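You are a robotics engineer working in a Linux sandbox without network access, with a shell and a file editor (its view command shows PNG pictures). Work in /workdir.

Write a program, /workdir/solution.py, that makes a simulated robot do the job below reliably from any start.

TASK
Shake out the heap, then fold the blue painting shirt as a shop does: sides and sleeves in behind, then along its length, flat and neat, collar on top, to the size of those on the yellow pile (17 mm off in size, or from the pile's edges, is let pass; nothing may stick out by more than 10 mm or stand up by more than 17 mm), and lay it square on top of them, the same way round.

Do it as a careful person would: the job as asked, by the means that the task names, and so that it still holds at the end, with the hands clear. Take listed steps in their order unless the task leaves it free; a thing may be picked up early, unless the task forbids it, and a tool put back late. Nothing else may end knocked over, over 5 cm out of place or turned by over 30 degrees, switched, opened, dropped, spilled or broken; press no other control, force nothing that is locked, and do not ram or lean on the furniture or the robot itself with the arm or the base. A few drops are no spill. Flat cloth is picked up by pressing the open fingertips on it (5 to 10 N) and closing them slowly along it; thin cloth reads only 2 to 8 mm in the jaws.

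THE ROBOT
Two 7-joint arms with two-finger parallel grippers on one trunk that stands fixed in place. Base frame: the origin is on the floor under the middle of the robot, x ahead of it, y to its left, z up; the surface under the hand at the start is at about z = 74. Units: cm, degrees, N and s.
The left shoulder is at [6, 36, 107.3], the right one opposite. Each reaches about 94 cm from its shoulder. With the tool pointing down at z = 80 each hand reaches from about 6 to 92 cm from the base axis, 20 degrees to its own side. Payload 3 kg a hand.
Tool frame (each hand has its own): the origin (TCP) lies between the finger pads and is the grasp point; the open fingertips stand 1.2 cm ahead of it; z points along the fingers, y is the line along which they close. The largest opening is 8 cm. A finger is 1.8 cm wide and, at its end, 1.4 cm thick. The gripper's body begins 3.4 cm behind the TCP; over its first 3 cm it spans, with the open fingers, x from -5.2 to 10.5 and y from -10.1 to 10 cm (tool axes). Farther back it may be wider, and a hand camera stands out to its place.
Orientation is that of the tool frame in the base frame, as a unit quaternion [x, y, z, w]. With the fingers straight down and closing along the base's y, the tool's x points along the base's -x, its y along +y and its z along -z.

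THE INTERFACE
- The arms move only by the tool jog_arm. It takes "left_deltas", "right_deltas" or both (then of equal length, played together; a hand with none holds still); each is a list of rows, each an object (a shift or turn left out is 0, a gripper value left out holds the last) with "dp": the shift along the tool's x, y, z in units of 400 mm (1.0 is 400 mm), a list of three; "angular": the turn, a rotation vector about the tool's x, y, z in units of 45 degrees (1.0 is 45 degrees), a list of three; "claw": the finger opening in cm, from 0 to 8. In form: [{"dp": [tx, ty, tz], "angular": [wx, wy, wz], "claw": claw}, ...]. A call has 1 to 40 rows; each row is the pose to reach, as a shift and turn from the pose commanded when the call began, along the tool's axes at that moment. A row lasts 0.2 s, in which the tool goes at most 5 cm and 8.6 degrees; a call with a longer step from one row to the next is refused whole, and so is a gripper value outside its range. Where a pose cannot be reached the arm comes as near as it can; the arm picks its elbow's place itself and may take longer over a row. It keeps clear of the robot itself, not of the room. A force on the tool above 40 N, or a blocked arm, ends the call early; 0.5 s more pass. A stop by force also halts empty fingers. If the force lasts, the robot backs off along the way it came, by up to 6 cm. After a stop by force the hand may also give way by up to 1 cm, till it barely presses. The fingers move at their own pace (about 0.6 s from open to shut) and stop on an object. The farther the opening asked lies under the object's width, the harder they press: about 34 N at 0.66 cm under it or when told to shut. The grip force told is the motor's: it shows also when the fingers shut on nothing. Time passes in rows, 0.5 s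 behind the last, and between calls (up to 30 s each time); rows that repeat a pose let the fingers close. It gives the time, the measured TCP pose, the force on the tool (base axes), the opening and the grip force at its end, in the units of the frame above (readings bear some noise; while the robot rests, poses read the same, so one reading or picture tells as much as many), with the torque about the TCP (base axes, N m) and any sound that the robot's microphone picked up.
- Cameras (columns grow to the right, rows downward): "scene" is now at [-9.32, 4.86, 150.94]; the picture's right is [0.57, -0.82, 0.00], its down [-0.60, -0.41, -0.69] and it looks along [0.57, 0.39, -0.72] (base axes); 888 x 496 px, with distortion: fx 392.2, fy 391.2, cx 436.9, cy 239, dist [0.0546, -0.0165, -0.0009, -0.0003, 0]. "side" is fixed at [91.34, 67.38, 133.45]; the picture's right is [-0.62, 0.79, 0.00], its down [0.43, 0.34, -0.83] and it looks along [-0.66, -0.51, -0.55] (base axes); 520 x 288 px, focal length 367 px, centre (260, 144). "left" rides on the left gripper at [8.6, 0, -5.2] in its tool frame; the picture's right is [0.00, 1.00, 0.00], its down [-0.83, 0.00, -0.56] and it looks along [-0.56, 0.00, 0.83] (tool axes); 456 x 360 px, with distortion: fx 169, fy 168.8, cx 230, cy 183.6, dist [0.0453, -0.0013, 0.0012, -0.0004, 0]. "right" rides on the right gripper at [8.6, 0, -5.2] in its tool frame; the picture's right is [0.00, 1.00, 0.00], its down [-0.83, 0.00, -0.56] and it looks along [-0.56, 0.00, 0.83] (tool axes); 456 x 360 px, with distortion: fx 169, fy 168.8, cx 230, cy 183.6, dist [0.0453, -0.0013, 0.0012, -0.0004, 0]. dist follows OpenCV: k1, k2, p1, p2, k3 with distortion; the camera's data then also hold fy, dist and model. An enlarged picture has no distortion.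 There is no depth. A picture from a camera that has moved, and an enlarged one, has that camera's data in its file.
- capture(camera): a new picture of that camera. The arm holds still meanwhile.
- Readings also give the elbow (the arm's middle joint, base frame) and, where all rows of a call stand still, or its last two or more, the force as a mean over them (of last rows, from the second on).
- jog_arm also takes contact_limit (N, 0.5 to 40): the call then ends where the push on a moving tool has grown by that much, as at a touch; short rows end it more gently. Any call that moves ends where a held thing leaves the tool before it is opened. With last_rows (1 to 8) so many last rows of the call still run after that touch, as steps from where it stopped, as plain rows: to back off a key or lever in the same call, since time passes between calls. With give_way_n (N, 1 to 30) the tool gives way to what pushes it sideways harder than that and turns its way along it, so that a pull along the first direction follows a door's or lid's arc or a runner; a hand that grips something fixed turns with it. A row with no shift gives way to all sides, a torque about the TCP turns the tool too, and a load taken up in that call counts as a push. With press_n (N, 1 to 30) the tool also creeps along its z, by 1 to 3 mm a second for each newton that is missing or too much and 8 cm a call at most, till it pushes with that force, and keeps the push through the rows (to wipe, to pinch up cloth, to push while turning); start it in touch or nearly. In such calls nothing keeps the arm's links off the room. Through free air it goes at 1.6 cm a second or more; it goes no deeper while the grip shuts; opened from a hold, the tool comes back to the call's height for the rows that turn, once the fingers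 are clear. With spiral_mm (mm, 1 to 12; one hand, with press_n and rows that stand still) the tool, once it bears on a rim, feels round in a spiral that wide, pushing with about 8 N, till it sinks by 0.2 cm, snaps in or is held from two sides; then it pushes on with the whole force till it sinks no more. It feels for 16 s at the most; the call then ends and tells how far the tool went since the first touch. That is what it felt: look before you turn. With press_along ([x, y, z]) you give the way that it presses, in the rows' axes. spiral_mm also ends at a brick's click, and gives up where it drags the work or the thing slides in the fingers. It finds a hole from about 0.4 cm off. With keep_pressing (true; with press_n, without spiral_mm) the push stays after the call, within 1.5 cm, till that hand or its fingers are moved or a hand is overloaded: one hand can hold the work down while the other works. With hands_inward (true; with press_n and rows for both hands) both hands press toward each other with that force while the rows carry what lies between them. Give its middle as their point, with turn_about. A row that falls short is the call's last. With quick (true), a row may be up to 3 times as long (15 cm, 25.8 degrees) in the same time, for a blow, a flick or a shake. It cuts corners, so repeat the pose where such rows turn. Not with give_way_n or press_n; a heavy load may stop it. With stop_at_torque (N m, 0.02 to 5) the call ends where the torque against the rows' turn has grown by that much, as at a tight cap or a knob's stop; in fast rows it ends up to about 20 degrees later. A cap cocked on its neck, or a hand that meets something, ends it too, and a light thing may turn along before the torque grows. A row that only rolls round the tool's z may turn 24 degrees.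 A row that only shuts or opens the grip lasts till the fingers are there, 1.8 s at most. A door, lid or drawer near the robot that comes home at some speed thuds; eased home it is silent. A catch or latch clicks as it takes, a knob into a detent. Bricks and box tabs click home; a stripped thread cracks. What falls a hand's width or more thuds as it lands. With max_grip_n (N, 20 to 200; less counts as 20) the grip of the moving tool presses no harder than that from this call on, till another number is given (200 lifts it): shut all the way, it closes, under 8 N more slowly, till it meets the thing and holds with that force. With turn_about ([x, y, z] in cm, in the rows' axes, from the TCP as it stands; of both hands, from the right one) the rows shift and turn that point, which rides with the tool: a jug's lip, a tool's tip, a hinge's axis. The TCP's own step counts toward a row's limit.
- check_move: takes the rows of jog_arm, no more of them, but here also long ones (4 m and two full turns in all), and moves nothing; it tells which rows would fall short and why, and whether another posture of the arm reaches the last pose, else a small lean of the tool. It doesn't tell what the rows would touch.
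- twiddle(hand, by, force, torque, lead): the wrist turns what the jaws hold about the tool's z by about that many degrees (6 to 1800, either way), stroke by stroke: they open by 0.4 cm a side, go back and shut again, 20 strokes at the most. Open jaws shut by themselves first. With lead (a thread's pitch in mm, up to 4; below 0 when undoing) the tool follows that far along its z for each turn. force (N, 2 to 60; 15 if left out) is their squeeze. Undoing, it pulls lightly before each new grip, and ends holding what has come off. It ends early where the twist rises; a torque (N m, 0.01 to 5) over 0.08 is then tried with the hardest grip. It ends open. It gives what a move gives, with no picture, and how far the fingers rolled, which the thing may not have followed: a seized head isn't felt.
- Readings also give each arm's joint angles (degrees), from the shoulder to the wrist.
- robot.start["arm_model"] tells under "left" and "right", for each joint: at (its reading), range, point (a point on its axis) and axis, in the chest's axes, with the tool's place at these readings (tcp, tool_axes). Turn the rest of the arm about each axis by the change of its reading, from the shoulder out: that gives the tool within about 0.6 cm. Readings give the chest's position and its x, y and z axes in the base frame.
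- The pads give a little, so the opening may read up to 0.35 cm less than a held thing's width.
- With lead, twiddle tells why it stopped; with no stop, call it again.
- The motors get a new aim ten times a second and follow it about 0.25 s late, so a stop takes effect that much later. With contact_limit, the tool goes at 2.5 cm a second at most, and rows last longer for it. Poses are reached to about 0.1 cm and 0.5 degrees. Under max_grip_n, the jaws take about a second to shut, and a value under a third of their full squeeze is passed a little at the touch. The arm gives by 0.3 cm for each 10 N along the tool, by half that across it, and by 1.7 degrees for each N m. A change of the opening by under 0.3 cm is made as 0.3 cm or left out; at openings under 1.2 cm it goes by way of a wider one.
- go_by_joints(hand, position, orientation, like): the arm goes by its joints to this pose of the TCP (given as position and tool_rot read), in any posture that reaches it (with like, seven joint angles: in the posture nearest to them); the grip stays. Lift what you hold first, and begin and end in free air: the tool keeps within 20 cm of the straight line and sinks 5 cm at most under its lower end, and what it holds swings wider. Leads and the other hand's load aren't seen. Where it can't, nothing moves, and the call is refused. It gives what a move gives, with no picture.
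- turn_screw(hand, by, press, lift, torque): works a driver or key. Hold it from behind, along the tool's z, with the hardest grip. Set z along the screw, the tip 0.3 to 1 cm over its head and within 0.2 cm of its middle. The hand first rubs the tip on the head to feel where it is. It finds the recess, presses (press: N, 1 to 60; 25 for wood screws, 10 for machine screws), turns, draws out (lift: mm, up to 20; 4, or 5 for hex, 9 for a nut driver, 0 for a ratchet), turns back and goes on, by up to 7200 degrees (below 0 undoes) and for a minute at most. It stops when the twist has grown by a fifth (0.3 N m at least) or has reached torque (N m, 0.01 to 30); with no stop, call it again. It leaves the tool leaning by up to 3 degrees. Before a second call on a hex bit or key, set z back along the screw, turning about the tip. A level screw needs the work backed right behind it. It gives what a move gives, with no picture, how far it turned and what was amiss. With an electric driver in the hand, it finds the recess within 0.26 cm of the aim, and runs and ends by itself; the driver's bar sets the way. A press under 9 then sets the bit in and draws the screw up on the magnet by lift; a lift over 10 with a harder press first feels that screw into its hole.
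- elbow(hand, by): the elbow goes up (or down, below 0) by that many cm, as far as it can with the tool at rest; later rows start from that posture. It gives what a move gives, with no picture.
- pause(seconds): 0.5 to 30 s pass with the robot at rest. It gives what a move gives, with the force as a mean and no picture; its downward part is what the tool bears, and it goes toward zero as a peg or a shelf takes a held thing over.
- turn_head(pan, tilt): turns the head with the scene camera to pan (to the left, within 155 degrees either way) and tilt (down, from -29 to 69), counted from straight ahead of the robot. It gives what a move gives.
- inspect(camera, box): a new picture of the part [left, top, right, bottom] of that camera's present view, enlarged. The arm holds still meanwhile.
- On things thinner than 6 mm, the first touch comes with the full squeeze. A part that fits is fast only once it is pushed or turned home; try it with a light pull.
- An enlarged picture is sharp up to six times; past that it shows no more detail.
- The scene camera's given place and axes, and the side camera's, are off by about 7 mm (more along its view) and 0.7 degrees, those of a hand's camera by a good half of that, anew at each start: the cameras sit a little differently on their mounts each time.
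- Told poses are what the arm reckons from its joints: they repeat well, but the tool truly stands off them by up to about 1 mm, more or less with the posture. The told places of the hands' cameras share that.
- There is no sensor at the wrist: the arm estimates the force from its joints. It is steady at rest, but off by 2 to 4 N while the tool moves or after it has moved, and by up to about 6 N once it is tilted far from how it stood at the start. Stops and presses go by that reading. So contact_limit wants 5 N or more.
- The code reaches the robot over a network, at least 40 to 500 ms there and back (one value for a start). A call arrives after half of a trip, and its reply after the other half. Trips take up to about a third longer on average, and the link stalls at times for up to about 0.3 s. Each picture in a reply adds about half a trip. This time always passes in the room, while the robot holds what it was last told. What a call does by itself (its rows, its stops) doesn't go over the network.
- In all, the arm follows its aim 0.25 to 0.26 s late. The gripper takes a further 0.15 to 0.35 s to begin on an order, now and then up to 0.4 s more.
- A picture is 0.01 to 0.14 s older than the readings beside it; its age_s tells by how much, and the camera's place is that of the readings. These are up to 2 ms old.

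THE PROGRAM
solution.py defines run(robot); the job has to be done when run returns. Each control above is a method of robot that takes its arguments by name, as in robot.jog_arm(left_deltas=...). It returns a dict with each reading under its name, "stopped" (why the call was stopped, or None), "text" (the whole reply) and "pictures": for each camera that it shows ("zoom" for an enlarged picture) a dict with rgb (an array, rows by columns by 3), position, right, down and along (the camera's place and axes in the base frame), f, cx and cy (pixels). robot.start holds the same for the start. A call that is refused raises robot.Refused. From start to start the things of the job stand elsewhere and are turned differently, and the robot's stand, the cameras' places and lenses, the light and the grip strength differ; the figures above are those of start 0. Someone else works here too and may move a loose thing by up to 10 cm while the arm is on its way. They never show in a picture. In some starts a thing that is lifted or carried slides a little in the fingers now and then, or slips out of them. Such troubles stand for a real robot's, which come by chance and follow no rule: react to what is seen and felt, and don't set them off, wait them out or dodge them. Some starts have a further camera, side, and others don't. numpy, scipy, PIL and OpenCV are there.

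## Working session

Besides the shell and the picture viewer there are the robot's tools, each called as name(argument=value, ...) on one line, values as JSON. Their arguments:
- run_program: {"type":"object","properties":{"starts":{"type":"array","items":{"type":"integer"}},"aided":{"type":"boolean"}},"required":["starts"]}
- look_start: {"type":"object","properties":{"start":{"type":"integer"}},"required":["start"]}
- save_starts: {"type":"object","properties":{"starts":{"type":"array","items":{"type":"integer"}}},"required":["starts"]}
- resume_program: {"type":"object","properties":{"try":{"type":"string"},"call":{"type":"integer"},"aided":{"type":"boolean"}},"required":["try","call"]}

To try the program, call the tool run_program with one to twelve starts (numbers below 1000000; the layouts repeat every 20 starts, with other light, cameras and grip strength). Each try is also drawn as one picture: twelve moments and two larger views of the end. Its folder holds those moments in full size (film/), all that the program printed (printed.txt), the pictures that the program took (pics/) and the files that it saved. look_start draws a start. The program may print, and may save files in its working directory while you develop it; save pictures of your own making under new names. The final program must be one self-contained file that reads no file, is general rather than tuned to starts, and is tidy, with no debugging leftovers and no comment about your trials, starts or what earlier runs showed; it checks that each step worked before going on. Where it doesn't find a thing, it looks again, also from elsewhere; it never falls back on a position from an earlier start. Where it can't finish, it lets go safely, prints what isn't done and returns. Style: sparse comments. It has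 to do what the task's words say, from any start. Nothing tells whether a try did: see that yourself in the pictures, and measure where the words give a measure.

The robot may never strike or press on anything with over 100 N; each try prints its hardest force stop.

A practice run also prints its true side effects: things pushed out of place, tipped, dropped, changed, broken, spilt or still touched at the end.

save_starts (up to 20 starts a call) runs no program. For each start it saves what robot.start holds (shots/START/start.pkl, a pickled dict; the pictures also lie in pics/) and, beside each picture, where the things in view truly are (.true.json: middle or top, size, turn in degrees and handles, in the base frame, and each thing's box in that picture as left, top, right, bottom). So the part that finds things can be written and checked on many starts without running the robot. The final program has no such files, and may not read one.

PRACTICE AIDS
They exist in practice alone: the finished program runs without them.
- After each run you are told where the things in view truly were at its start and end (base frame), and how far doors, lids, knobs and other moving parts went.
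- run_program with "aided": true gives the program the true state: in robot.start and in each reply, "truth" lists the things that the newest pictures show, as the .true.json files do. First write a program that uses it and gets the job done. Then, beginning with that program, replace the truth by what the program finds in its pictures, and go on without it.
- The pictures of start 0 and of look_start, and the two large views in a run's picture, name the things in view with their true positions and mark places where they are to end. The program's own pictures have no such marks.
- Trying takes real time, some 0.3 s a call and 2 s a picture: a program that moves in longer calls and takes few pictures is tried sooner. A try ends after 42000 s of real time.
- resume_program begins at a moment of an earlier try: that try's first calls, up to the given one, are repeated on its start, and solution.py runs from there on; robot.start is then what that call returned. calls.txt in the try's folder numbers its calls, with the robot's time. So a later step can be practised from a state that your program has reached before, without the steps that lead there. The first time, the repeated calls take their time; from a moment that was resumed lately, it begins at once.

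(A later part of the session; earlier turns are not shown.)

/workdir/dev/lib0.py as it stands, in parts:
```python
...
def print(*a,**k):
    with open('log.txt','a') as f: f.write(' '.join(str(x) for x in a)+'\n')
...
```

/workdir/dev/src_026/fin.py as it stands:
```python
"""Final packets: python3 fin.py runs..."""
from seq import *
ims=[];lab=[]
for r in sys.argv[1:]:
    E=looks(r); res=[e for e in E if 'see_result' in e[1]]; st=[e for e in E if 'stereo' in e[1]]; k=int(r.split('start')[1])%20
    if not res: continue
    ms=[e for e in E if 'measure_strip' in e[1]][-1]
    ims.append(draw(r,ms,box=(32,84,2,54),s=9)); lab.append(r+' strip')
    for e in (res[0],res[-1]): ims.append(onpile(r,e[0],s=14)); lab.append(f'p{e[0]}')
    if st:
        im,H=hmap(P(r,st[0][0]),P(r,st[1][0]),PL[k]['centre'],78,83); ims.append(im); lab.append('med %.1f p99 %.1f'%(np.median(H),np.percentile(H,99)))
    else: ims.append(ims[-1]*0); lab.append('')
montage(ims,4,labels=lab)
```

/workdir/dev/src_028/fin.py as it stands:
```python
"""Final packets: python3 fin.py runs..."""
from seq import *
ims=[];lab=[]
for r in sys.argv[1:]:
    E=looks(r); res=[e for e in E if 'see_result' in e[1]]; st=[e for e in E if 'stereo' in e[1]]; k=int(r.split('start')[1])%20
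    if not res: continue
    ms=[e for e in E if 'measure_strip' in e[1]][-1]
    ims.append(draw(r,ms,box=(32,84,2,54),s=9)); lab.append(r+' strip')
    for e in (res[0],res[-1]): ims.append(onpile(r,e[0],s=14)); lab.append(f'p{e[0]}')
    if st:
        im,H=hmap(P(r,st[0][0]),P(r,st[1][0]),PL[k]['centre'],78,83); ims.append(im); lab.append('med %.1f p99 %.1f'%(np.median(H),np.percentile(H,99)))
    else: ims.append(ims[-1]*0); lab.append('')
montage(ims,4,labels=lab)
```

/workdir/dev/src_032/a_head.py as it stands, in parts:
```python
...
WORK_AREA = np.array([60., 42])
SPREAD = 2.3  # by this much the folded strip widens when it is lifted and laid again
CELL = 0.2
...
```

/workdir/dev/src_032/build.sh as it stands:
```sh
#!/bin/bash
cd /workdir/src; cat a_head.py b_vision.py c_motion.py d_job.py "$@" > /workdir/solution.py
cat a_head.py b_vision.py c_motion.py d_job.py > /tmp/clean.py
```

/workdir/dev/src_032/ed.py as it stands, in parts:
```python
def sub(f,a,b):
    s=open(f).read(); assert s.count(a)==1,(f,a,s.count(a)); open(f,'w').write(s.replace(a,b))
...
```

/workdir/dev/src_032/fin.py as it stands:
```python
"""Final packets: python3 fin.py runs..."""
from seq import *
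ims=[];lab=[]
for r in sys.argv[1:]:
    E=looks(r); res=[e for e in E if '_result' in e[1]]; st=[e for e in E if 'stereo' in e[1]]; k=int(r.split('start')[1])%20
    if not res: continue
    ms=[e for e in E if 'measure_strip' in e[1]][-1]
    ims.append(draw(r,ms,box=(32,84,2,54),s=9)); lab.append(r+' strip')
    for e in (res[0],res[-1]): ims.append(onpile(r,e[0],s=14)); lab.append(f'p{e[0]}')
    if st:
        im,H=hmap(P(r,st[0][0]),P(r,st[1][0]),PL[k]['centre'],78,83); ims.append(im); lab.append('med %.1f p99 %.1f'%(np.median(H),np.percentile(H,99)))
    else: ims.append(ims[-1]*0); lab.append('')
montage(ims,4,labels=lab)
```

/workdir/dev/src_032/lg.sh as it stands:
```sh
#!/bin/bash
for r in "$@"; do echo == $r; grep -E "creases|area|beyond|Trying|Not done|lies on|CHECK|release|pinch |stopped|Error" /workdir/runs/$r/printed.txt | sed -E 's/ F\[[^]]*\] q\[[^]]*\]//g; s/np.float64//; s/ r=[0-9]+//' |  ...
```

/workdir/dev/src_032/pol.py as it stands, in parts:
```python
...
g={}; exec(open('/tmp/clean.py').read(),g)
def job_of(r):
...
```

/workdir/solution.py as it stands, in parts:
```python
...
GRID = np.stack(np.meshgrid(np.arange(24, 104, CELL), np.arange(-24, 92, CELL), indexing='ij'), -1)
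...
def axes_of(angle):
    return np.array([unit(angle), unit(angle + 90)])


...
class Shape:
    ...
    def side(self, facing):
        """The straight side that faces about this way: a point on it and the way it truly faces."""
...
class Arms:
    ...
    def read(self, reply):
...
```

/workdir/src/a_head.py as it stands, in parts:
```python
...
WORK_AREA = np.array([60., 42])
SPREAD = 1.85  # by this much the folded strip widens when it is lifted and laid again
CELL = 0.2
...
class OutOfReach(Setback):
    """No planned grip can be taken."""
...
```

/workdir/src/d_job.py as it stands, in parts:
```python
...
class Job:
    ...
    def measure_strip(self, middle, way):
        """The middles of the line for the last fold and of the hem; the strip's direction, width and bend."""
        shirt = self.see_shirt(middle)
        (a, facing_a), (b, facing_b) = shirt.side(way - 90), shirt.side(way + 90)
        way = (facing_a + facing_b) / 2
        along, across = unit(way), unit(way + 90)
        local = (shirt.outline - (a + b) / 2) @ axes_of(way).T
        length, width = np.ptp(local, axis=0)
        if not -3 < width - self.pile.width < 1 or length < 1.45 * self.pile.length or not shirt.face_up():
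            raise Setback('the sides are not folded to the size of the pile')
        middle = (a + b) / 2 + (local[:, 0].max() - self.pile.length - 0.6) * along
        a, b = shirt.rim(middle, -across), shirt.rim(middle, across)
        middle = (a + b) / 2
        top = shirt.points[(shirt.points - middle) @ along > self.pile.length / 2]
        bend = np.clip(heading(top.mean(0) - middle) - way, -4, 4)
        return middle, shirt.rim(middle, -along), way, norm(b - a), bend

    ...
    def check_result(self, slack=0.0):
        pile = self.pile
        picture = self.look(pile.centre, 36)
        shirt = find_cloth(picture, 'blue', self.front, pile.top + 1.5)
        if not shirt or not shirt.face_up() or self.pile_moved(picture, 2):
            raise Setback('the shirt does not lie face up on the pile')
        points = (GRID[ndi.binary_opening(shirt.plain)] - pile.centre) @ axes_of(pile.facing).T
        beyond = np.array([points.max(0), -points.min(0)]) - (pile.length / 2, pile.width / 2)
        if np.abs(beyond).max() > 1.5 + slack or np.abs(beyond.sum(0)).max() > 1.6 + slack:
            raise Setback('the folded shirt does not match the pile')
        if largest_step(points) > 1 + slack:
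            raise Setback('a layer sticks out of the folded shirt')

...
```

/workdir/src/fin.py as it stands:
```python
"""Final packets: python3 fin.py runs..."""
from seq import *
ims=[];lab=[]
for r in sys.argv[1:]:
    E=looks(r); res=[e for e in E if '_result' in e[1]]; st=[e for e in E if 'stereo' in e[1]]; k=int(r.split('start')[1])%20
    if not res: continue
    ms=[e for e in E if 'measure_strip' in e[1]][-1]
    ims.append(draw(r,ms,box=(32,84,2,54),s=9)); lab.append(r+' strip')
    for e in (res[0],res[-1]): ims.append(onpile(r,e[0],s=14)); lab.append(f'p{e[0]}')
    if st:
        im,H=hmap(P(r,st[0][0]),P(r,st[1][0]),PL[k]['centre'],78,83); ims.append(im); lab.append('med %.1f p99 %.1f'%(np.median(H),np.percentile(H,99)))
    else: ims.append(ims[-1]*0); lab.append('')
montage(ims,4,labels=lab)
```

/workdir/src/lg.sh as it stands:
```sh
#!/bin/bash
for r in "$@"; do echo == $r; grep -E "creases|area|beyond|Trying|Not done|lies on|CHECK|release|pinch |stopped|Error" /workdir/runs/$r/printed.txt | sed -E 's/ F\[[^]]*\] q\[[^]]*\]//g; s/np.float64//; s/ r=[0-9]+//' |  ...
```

```bash
cd /workdir/src; R="034_start80 034_start88 034_start61 034_start97"; ./keep.sh $R; ./lg.sh $R | grep -vE "trail|spread|CHECK"; python3 fin.py $R
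```

```text
== 034_start80
#12 t=25.5 survey/see_pile/feel_height | l [58.7,10.0,79.2] w3.02 | r [60.0,-28.0,100.0] w8.00 stopped in row 23 (left hand): the force on the tool changed by as much as 
   area 316 spots 6 collar None loose ((15.2), False, [4.5, 7.5], [47.0, 38.0], -171)
   area 593 spots 1 collar None loose None
Trying again, as the left hand has no hold of the cloth.
#29 t=81.7 recover/let_go/release | l [59.2,69.7,83.0] w4.00 | r [39.9,25.7,82.9] w4.00 
   area 618 spots 2 collar None loose None
   area 1108 spots 13 collar 2.1 loose ((2.1), True, [8.5, 8.5], [60.0, 31.0], -45)
#44 t=133.7 lay_by_shoulders/pinch | l [65.9,43.2,75.5] w0.40 | r [51.9,27.9,75.5] w0.35 
#48 t=149.1 lay_by_shoulders/release | l [55.9,50.9,82.1] w4.00 | r [56.0,29.8,82.7] w4.00 
   area 746 spots 8 collar 1.9 loose ((1.9), True, [7.0, 8.5], [59.0, 39.0], -1)
   creases 34
#53 t=168.0 lay_by_shoulders/pinch | l [55.5,51.0,75.6] w0.35 | r [54.4,28.1,75.6] w0.40 
#57 t=180.4 lay_by_shoulders/release | l [66.5,50.6,82.2] w4.03 | r [64.6,27.2,85.9] w3.98 
   area 1131 spots 14 collar 1.9 loose ((1.9), True, [8.25, 8.5], [71.0, 38.0], -1)
   creases 21
#62 t=197.5 tug/pinch | l [68.2,37.7,75.4] w0.35 | r [60.0,-28.0,99.8] w7.97 
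#64 t=201.3 tug/release | l [79.6,37.7,81.4] w3.98 | r [60.0,-28.0,99.8] w7.97 
   area 1363 spots 14 collar 2.2 loose ((2.2), True, [8.5, 8.5], [83.0, 38.0], 0)
   area 1362 spots 15 collar 2.3 loose ((2.3), True, [8.5, 8.5], [83.0, 38.0], 0)
#71 t=215.5 fold_first_side/fold_behind/pinch | l [79.7,31.2,75.4] w0.42 | r [39.7,34.6,75.5] w0.38 
#73 t=222.7 fold_first_side/fold_behind/release | l [78.3,23.9,83.9] w3.52 | r [38.1,22.6,83.8] w3.48 
#78 t=235.0 fold_second_side/fold_behind/pinch | l [77.5,40.1,75.4] w0.40 | r [38.0,39.5,75.7] w0.38 
#80 t=241.9 fold_second_side/fold_behind/release | l [77.5,43.2,83.8] w3.55 | r [37.3,42.0,83.8] w3.48 
#87 t=263.6 lay_on_pile/pinch | l [57.5,38.5,75.8] w0.75 | r [58.0,27.4,75.8] w0.82 
   beyond [[-0.0, 0.4], [0.3, 1.2]] step 0.4
   beyond [[0.1, 0.5], [0.0, 1.3]] step 0.5
   beyond [[0.1, 0.6], [0.1, 1.3]] step 0.6
Not done: the folded shirt does not match the pile.
== 034_start88
#12 t=26.6 survey/see_pile/feel_height | l [57.8,9.9,79.2] w3.04 | r [60.0,-28.0,100.0] w7.99 stopped in row 23 (left hand): the force on the tool changed by as much as w
   area 300 spots 6 collar None loose ((15.6), False, [7.25, 7.0], [66.0, 43.0], 30)
   area 598 spots 10 collar None loose ((10.7), False, [8.5, 3.5], [54.0, 42.0], -30)
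   area 1069 spots 13 collar 2.7 loose ((2.7), True, [8.5, 8.5], [63.0, 34.0], -43)
#37 t=121.2 lay_by_shoulders/pinch | l [68.2,46.2,75.5] w0.32 | r [54.7,30.2,75.6] w0.41 
#41 t=138.5 lay_by_shoulders/release | l [56.2,49.8,82.2] w3.98 | r [56.4,28.6,82.3] w3.98 
   area 764 spots 8 collar 1.4 loose ((1.4), True, [8.5, 8.5], [60.0, 38.0], 0)
   creases 22
#46 t=162.1 lay_by_shoulders/pinch | l [55.7,50.0,75.7] w0.31 | r [54.8,25.7,75.7] w0.32 
#50 t=174.4 lay_by_shoulders/release | l [67.6,49.2,82.1] w4.00 | r [65.2,25.0,84.7] w4.01 
   area 1180 spots 11 collar 1.5 loose ((1.5), True, [8.5, 8.5], [72.0, 36.0], -1)
   creases 21
#55 t=191.4 tug/pinch | l [69.3,36.5,75.5] w0.38 | r [60.0,-28.0,100.1] w7.99 
#57 t=195.7 tug/release | l [79.6,36.3,81.4] w4.00 | r [60.0,-28.0,100.0] w7.99 
   area 1370 spots 11 collar 2.8 loose ((2.8), True, [8.5, 8.5], [82.0, 36.0], 0)
   area 1374 spots 11 collar 2.7 loose ((2.7), True, [8.5, 8.5], [82.0, 36.0], 0)
#64 t=209.4 fold_first_side/fold_behind/pinch | l [79.6,29.6,75.5] w0.43 | r [40.0,33.6,75.5] w0.31 
#66 t=216.6 fold_first_side/fold_behind/release | l [77.5,22.0,83.7] w3.53 | r [38.0,22.1,83.9] w3.47 
#71 t=229.1 fold_second_side/fold_behind/pinch | l [76.6,39.0,75.5] w0.43 | r [36.9,39.3,75.7] w0.32 
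#73 t=234.9 fold_second_side/fold_behind/release | l [76.6,42.0,75.9] w3.53 | r [36.6,41.5,75.8] w3.53 
#74 t=236.8 fold_second_side/fold_behind/release | l [76.7,42.1,83.8] w3.53 | r [36.6,41.6,83.8] w3.53 
#81 t=257.4 lay_on_pile/pinch | l [57.0,37.2,75.9] w1.12 | r [57.2,27.8,75.8] w1.10 stopped in row 14 (left hand): the held thing left the tool; the commanded pose is now
#82 t=263.0 lay_on_pile/pinch | l [57.0,37.2,75.9] w0.68 | r [57.2,27.8,75.8] w0.72 
   beyond [[-0.1, 0.8], [0.5, 0.5]] step 0.4
   beyond [[0.0, 0.7], [0.3, 0.5]] step 0.4
   beyond [[0.1, 0.9], [0.4, 0.6]] step 0.3
   beyond: accepted
The folded shirt lies on the pile.
== 034_start61
#12 t=25.6 survey/see_pile/feel_height | l [68.2,9.0,79.3] w2.96 | r [60.1,-28.0,100.1] w8.00 stopped in row 22 (left hand): the force on the tool changed by as much as w
   area 296 spots 7 collar None loose ((15.4), False, [7.25, 7.25], [66.0, 43.0], 29)
   area 641 spots 12 collar None loose None
   area 1009 spots 11 collar 2.0 loose ((2.0), True, [8.5, 8.5], [63.0, 31.0], -42)
#36 t=108.6 lay_by_shoulders/pinch | l [67.8,43.6,75.5] w0.23 | r [54.6,27.8,75.5] w0.31 
#40 t=123.2 lay_by_shoulders/release | l [59.0,48.0,82.0] w4.06 | r [59.0,26.8,83.0] w4.02 
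   area 925 spots 14 collar 1.6 loose ((1.6), True, [8.5, 7.5], [65.0, 36.0], 3)
   creases 9
#45 t=142.5 lay_by_shoulders/pinch | l [59.6,46.4,75.5] w0.35 | r [59.6,23.7,75.6] w0.35 
#49 t=155.3 lay_by_shoulders/release | l [69.4,46.8,82.1] w4.02 | r [66.8,23.2,84.7] w4.02 
   area 1236 spots 14 collar 1.0 loose ((1.0), True, [8.5, 6.5], [74.0, 36.0], -1)
   creases 12
#55 t=174.6 tug/pinch | l [71.2,35.7,75.4] w0.31 | r [60.0,-28.0,100.2] w8.00 
#57 t=178.1 tug/release | l [79.1,35.8,81.4] w3.98 | r [60.0,-27.9,100.2] w8.00 
   area 1318 spots 16 collar 1.8 loose ((1.8), True, [8.5, 8.5], [82.0, 36.0], -1)
   area 1320 spots 18 collar 2.2 loose ((2.2), True, [8.5, 8.5], [82.0, 36.0], 0)
#64 t=192.9 fold_first_side/fold_behind/pinch | l [78.9,28.9,75.5] w0.35 | r [39.9,32.6,75.5] w0.35 
#66 t=200.0 fold_first_side/fold_behind/release | l [78.9,22.9,83.8] w3.55 | r [39.5,20.3,84.0] w3.47 
#71 t=212.1 fold_second_side/fold_behind/pinch | l [77.3,39.0,75.5] w0.39 | r [38.5,36.4,75.6] w0.39 
#73 t=218.3 fold_second_side/fold_behind/release | l [77.3,42.2,83.8] w3.51 | r [38.0,39.2,83.7] w3.47 
#80 t=240.0 lay_on_pile/pinch | l [58.1,36.2,75.8] w0.66 | r [58.6,25.9,75.8] w0.70 
   beyond [[-0.3, -0.3], [-0.1, 1.2]] step 0.4
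   beyond [[-0.3, 0.1], [0.1, 0.8]] step 0.4
   beyond [[-0.3, 0.1], [0.1, 0.8]] step 0.4
   beyond: accepted
The folded shirt lies on the pile.
== 034_start97
#12 t=24.7 survey/see_pile/feel_height | l [62.5,8.9,79.3] w3.01 | r [60.0,-28.0,100.0] w8.01 stopped in row 22 (left hand): the force on the tool changed by as much as w
   area 311 spots 5 collar None loose ((14.8), False, [4.5, 7.75], [47.0, 38.0], -171)
   area 680 spots 8 collar None loose None
   area 1017 spots 10 collar 3.5 loose ((3.5), True, [8.5, 8.5], [62.0, 31.0], -44)
#38 t=108.4 lay_by_shoulders/pinch | l [67.4,43.8,75.5] w0.24 | r [53.9,28.0,75.6] w0.32 
#42 t=121.7 lay_by_shoulders/release | l [58.5,50.2,82.0] w4.03 | r [58.5,28.7,83.1] w3.99 
   area 950 spots 13 collar 3.1 loose ((3.1), True, [8.5, 8.5], [63.0, 37.0], -1)
   creases 30
#47 t=140.9 lay_by_shoulders/pinch | l [58.7,49.4,75.5] w0.38 | r [57.5,25.6,75.5] w0.38 
#51 t=153.9 lay_by_shoulders/release | l [67.1,50.1,82.1] w4.03 | r [64.9,25.2,84.6] w3.95 
   area 1239 spots 13 collar 2.0 loose ((2.0), True, [8.5, 8.5], [72.0, 38.0], -3)
   creases 9
#56 t=170.1 tug/pinch | l [68.8,37.8,75.4] w0.38 | r [60.0,-28.1,100.0] w7.94 
#58 t=174.6 tug/release | l [79.2,38.0,81.4] w3.99 | r [60.0,-28.0,100.0] w7.94 
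   area 1365 spots 11 collar 2.7 loose ((2.7), True, [8.5, 8.5], [82.0, 38.0], 1)
   area 1366 spots 11 collar 2.8 loose ((2.8), True, [8.5, 8.5], [82.0, 38.0], 1)
#65 t=188.9 fold_first_side/fold_behind/pinch | l [79.1,31.4,75.5] w0.45 | r [40.1,34.4,75.5] w0.53 
#67 t=196.0 fold_first_side/fold_behind/release | l [79.0,22.8,84.0] w3.53 | r [39.1,20.3,83.9] w3.46 
#72 t=208.8 fold_second_side/fold_behind/pinch | l [77.8,39.3,75.5] w0.38 | r [38.4,35.5,75.5] w0.42 
#74 t=215.5 fold_second_side/fold_behind/release | l [77.4,42.5,83.8] w3.46 | r [37.9,38.5,83.7] w3.53 
#81 t=237.8 lay_on_pile/pinch | l [57.3,35.9,75.9] w0.80 | r [57.8,26.3,75.8] w0.80 
   beyond [[0.1, 0.2], [0.5, -0.4]] step 0.5
   beyond [[0.2, 0.3], [0.4, -0.4]] step 0.4
   beyond [[0.1, 0.4], [0.5, -0.2]] step 0.4
   beyond: accepted
The folded shirt lies on the pile.
```

View /workdir/dev/v.jpg

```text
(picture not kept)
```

```bash
cd /workdir/src; cat > t25.py <<'E'
from pol import *
from piles import P as PL
unit=g['unit']; axes_of=g['axes_of']; GRID=g['GRID']; from scipy import ndimage as ndi
for r in sys.argv[1:]:
    j,E,pic=job_of(r); txt=open(f'/workdir/runs/{r}/printed.txt').read(); top=float(re.findall(r'front .* (\S+)\n',txt)[-1]) if 'front ' in txt else 78
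    src=open(f'/workdir/runs/{r}/solution.py').read(); G={}; exec(src,G)
    e0=[e for e in E if 'see_pile/look' in e[1]][0]
    sh0=g['find_cloth'](pic(e0[0]),'yellow',j.front,top-2); p0=g['Pile'](sh0,top); old=G['Pile'](G['find_cloth'](pic(e0[0]),'yellow',j.front,top-2),top)
    aim=old.width-G['SPREAD']
    ms=[e for e in E if 'measure_strip' in e[1]]; rs=[e for e in E if '_result' in e[1]]
    if not rs: print(r,'pile %.1f x %.1f'%(p0.width,p0.length)); continue
    m=[e for e in ms if e[0]<rs[0][0]][-1]; nxt=[e for e in ms if e[0]>rs[0][0]]; rr=[e for e in rs if not nxt or e[0]<nxt[0][0]][-1]
    sh=g['find_cloth'](pic(m[0]),'blue',j.front); way=(sh.side(-90)[1]+sh.side(90)[1])/2; loc=sh.outline@axes_of(way).T; loc[:,0]-=loc[:,0].max()
    W=lambda loc,a:np.ptp(loc[np.abs(loc[:,0]-a)<1,1])
    ep=[e for e in E if 'see_pile/look' in e[1] and e[0]<m[0]][-1]; p=g['Pile'](g['find_cloth'](pic(ep[0]),'yellow',j.front,top-2),top)
    f=g['find_cloth'](pic(rr[0]),'blue',j.front,top+1.5); fl=(f.outline-p.centre)@axes_of(p.facing).T
    k=22.9/p0.length
    print(r[-7:],'top %.1f pile %.1f x %.1f aim %.1f'%(top,p0.width,p0.length,aim),'| strip',*['%.1f'%W(loc,a) for a in(-5,-12,-22,-32,-39)],'ptp %.1f'%np.ptp(loc[:,1]),'| packet',*['%.1f'%W(fl,a) for a in (7,0,-8)],'ptp %.1f L %.1f'%(np.ptp(fl[:,1]),np.ptp(fl[:,0])),'scaled %.1f %.1f'%(np.ptp(fl[:,1])*k,np.ptp(fl[:,0])*k), 'mid %.1f %.1f'%tuple((fl.max(0)+fl.min(0))/2), re.findall(r'truth.*',txt)[-1:] and '')
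E
python3 t25.py 031_start21 031_start26 031_start33 032_start27 032_start77 033_start58 033_start60 033_start68 034_start80 034_start88 034_start61 034_start97; grep -h truth ../runs/031_start26/printed.txt | tail -1;  grep -h truth ../runs/031_start33/printed.txt | tail -1; cat tr.py
```

```text
start21 top 77.9 pile 19.0 x 22.8 aim 16.9 | strip 18.4 17.8 17.6 17.6 18.4 ptp 18.6 | packet 20.6 19.8 18.3 ptp 20.8 L 23.0 scaled 20.8 23.1 mid -0.2 0.8 
start26 top 77.9 pile 18.9 x 22.8 aim 16.8 | strip 16.8 16.2 16.4 16.8 17.7 ptp 17.9 | packet 19.3 18.5 17.2 ptp 19.4 L 23.0 scaled 19.4 23.1 mid -0.3 0.3 
start33 top 78.1 pile 19.0 x 23.0 aim 17.0 | strip 17.2 16.8 16.9 16.9 17.2 ptp 17.7 | packet 18.7 19.7 17.8 ptp 20.6 L 23.7 scaled 20.6 23.6 mid 0.0 0.1 
start27 top 78.1 pile 18.6 x 22.4 aim 16.5 | strip 17.2 16.7 16.8 16.8 16.8 ptp 17.4 | packet 18.8 17.9 16.9 ptp 18.8 L 22.5 scaled 19.3 23.1 mid 0.1 0.5 
start77 top 77.8 pile 18.8 x 22.6 aim 17.0 | strip 17.4 16.9 17.0 17.3 18.0 ptp 18.1 | packet 18.2 17.6 17.2 ptp 19.1 L 22.7 scaled 19.4 23.0 mid 0.6 0.6 
start58 top 78.0 pile 19.1 x 23.0 aim 17.1 | strip 17.3 17.3 17.1 17.8 17.6 ptp 18.1 | packet 19.0 18.1 17.3 ptp 19.2 L 23.3 scaled 19.1 23.1 mid 0.1 -0.1 []
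start60 top 78.0 pile 19.3 x 23.2 aim 17.5 | strip 17.6 16.7 15.9 17.0 17.6 ptp 17.8 | packet 18.7 18.0 17.4 ptp 18.7 L 25.0 scaled 18.4 24.6 mid -0.2 0.6 []
start68 top 78.0 pile 18.9 x 22.6 aim 17.3 | strip 19.2 17.4 17.2 17.8 18.2 ptp 19.2 | packet 18.9 20.5 17.5 ptp 21.0 L 23.5 scaled 21.3 23.8 mid 0.4 0.0 []
start80 top 78.0 pile 19.5 x 23.6 aim 17.7 | strip 18.2 18.0 18.0 18.0 18.6 ptp 18.8 | packet 21.2 20.7 18.8 ptp 21.7 L 24.0 scaled 21.0 23.3 mid -0.1 -0.4 []
start88 top 78.0 pile 19.4 x 23.3 aim 17.6 | strip 18.8 18.4 17.8 17.8 17.8 ptp 18.8 | packet 21.1 19.6 18.2 ptp 21.2 L 24.2 scaled 20.8 23.7 mid -0.2 0.1 []
start61 top 78.1 pile 19.1 x 23.0 aim 17.3 | strip 17.9 17.4 16.6 16.9 17.3 ptp 18.1 | packet 20.5 19.0 17.4 ptp 20.6 L 23.1 scaled 20.5 23.0 mid -0.2 -0.4 []
start97 top 78.1 pile 19.4 x 23.3 aim 17.6 | strip 18.3 17.9 17.4 18.0 17.9 ptp 18.7 | packet 19.5 19.2 18.0 ptp 20.3 L 24.2 scaled 20.0 23.8 mid -0.1 0.6 []
     truth corners=[[38.9,-3.6,79.3],[58.0,-8.9,79.6],[62.9,8.8,79.4],[42.5,12.2,79.4]] own_corners=[[57.0,5.7,78.6],[56.8,-2.6,78.4],[55.2,2.9,78.5],[56.7,-3.3,79.2]] neck=[61.3,0.2,78.3] top_z=81.7
     truth corners=[[53.2,5.3,78.9],[73.6,-3.7,79.8],[80.2,11.4,78.4],[60.6,19.6,80.1]] own_corners=[[74.3,9.8,78.8],[68.6,-2.2,78.7],[69.3,7.0,78.5],[70.3,0.7,78.9]] neck=[76.9,3.4,78.2] top_z=81.1
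"""True corners of strip and packet in the pile's frame: python3 tr.py runs..."""
import sys,re,ast,numpy as np
sys.path.insert(0,'/workdir/dev')
from piles import P
for r in sys.argv[1:]:
    L=open(f'/workdir/runs/{r}/printed.txt').read().split('\n'); t=P[int(r.split('start')[1])%20]; a=np.radians(t['yaw']+90)
    A=np.array([[np.cos(a),np.sin(a)],[-np.sin(a),np.cos(a)]]); print('==',r,t['size'],t['yaw']+90)
    for i,l in enumerate(L):
        if 'inspect' in l and re.search('_result|measure_strip|fold_second|fold_first',l) and 'truth' in L[i+1]:
            m=re.search(r'corners=(\S+) own_corners=(\S+) neck=(\S+) top_z=(\S+)',L[i+1]); C,O,N=[np.array(ast.literal_eval(m[k])) for k in (1,2,3)]
            f=(lambda p:((p[...,:2]-t['centre'][:2])@A.T).round(1).tolist()) if '_result' in l else (lambda p:p[...,:2].tolist())
            print(l.split()[-1].split('/')[-3][:11],'C',f(C),'O',f(O),'N',f(N),m[4])
```

```bash
cd /workdir/src; python3 - <<'E'
from ed import *
sub('a_head.py','SPREAD = 1.85  #','SPREAD = 2.3  #')
sub('d_job.py','-3 < width - self.pile.width < 1 or','-3.2 < width - self.pile.width < 0.6 or')
sub('d_job.py','np.abs(beyond.sum(0)).max() > 1.6 + slack','np.abs(beyond.sum(0)).max() > 1.5 + slack')
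E
cat > y_drag.py <<'E'


_descend = Job.descend
FORCE_DRAG = [1]


def descend(self, plans, gap=0.7):
    if FORCE_DRAG and _sys._getframe(1).f_code.co_name == 'lay_on_pile':
        FORCE_DRAG.pop()
        raise OutOfReach('this is a forced drag')
    return _descend(self, plans, gap)


Job.descend = descend
E
./build.sh z_dev.py y_all.py y_drag.py; python3 -c "
import ast;ast.parse(open('/workdir/solution.py').read())"; grep -n SPREAD /workdir/solution.py
```

```text
28:SPREAD = 2.3  # by this much the folded strip widens when it is lifted and laid again
925:        width = self.pile.width - SPREAD
940:        width = self.pile.width - SPREAD
```

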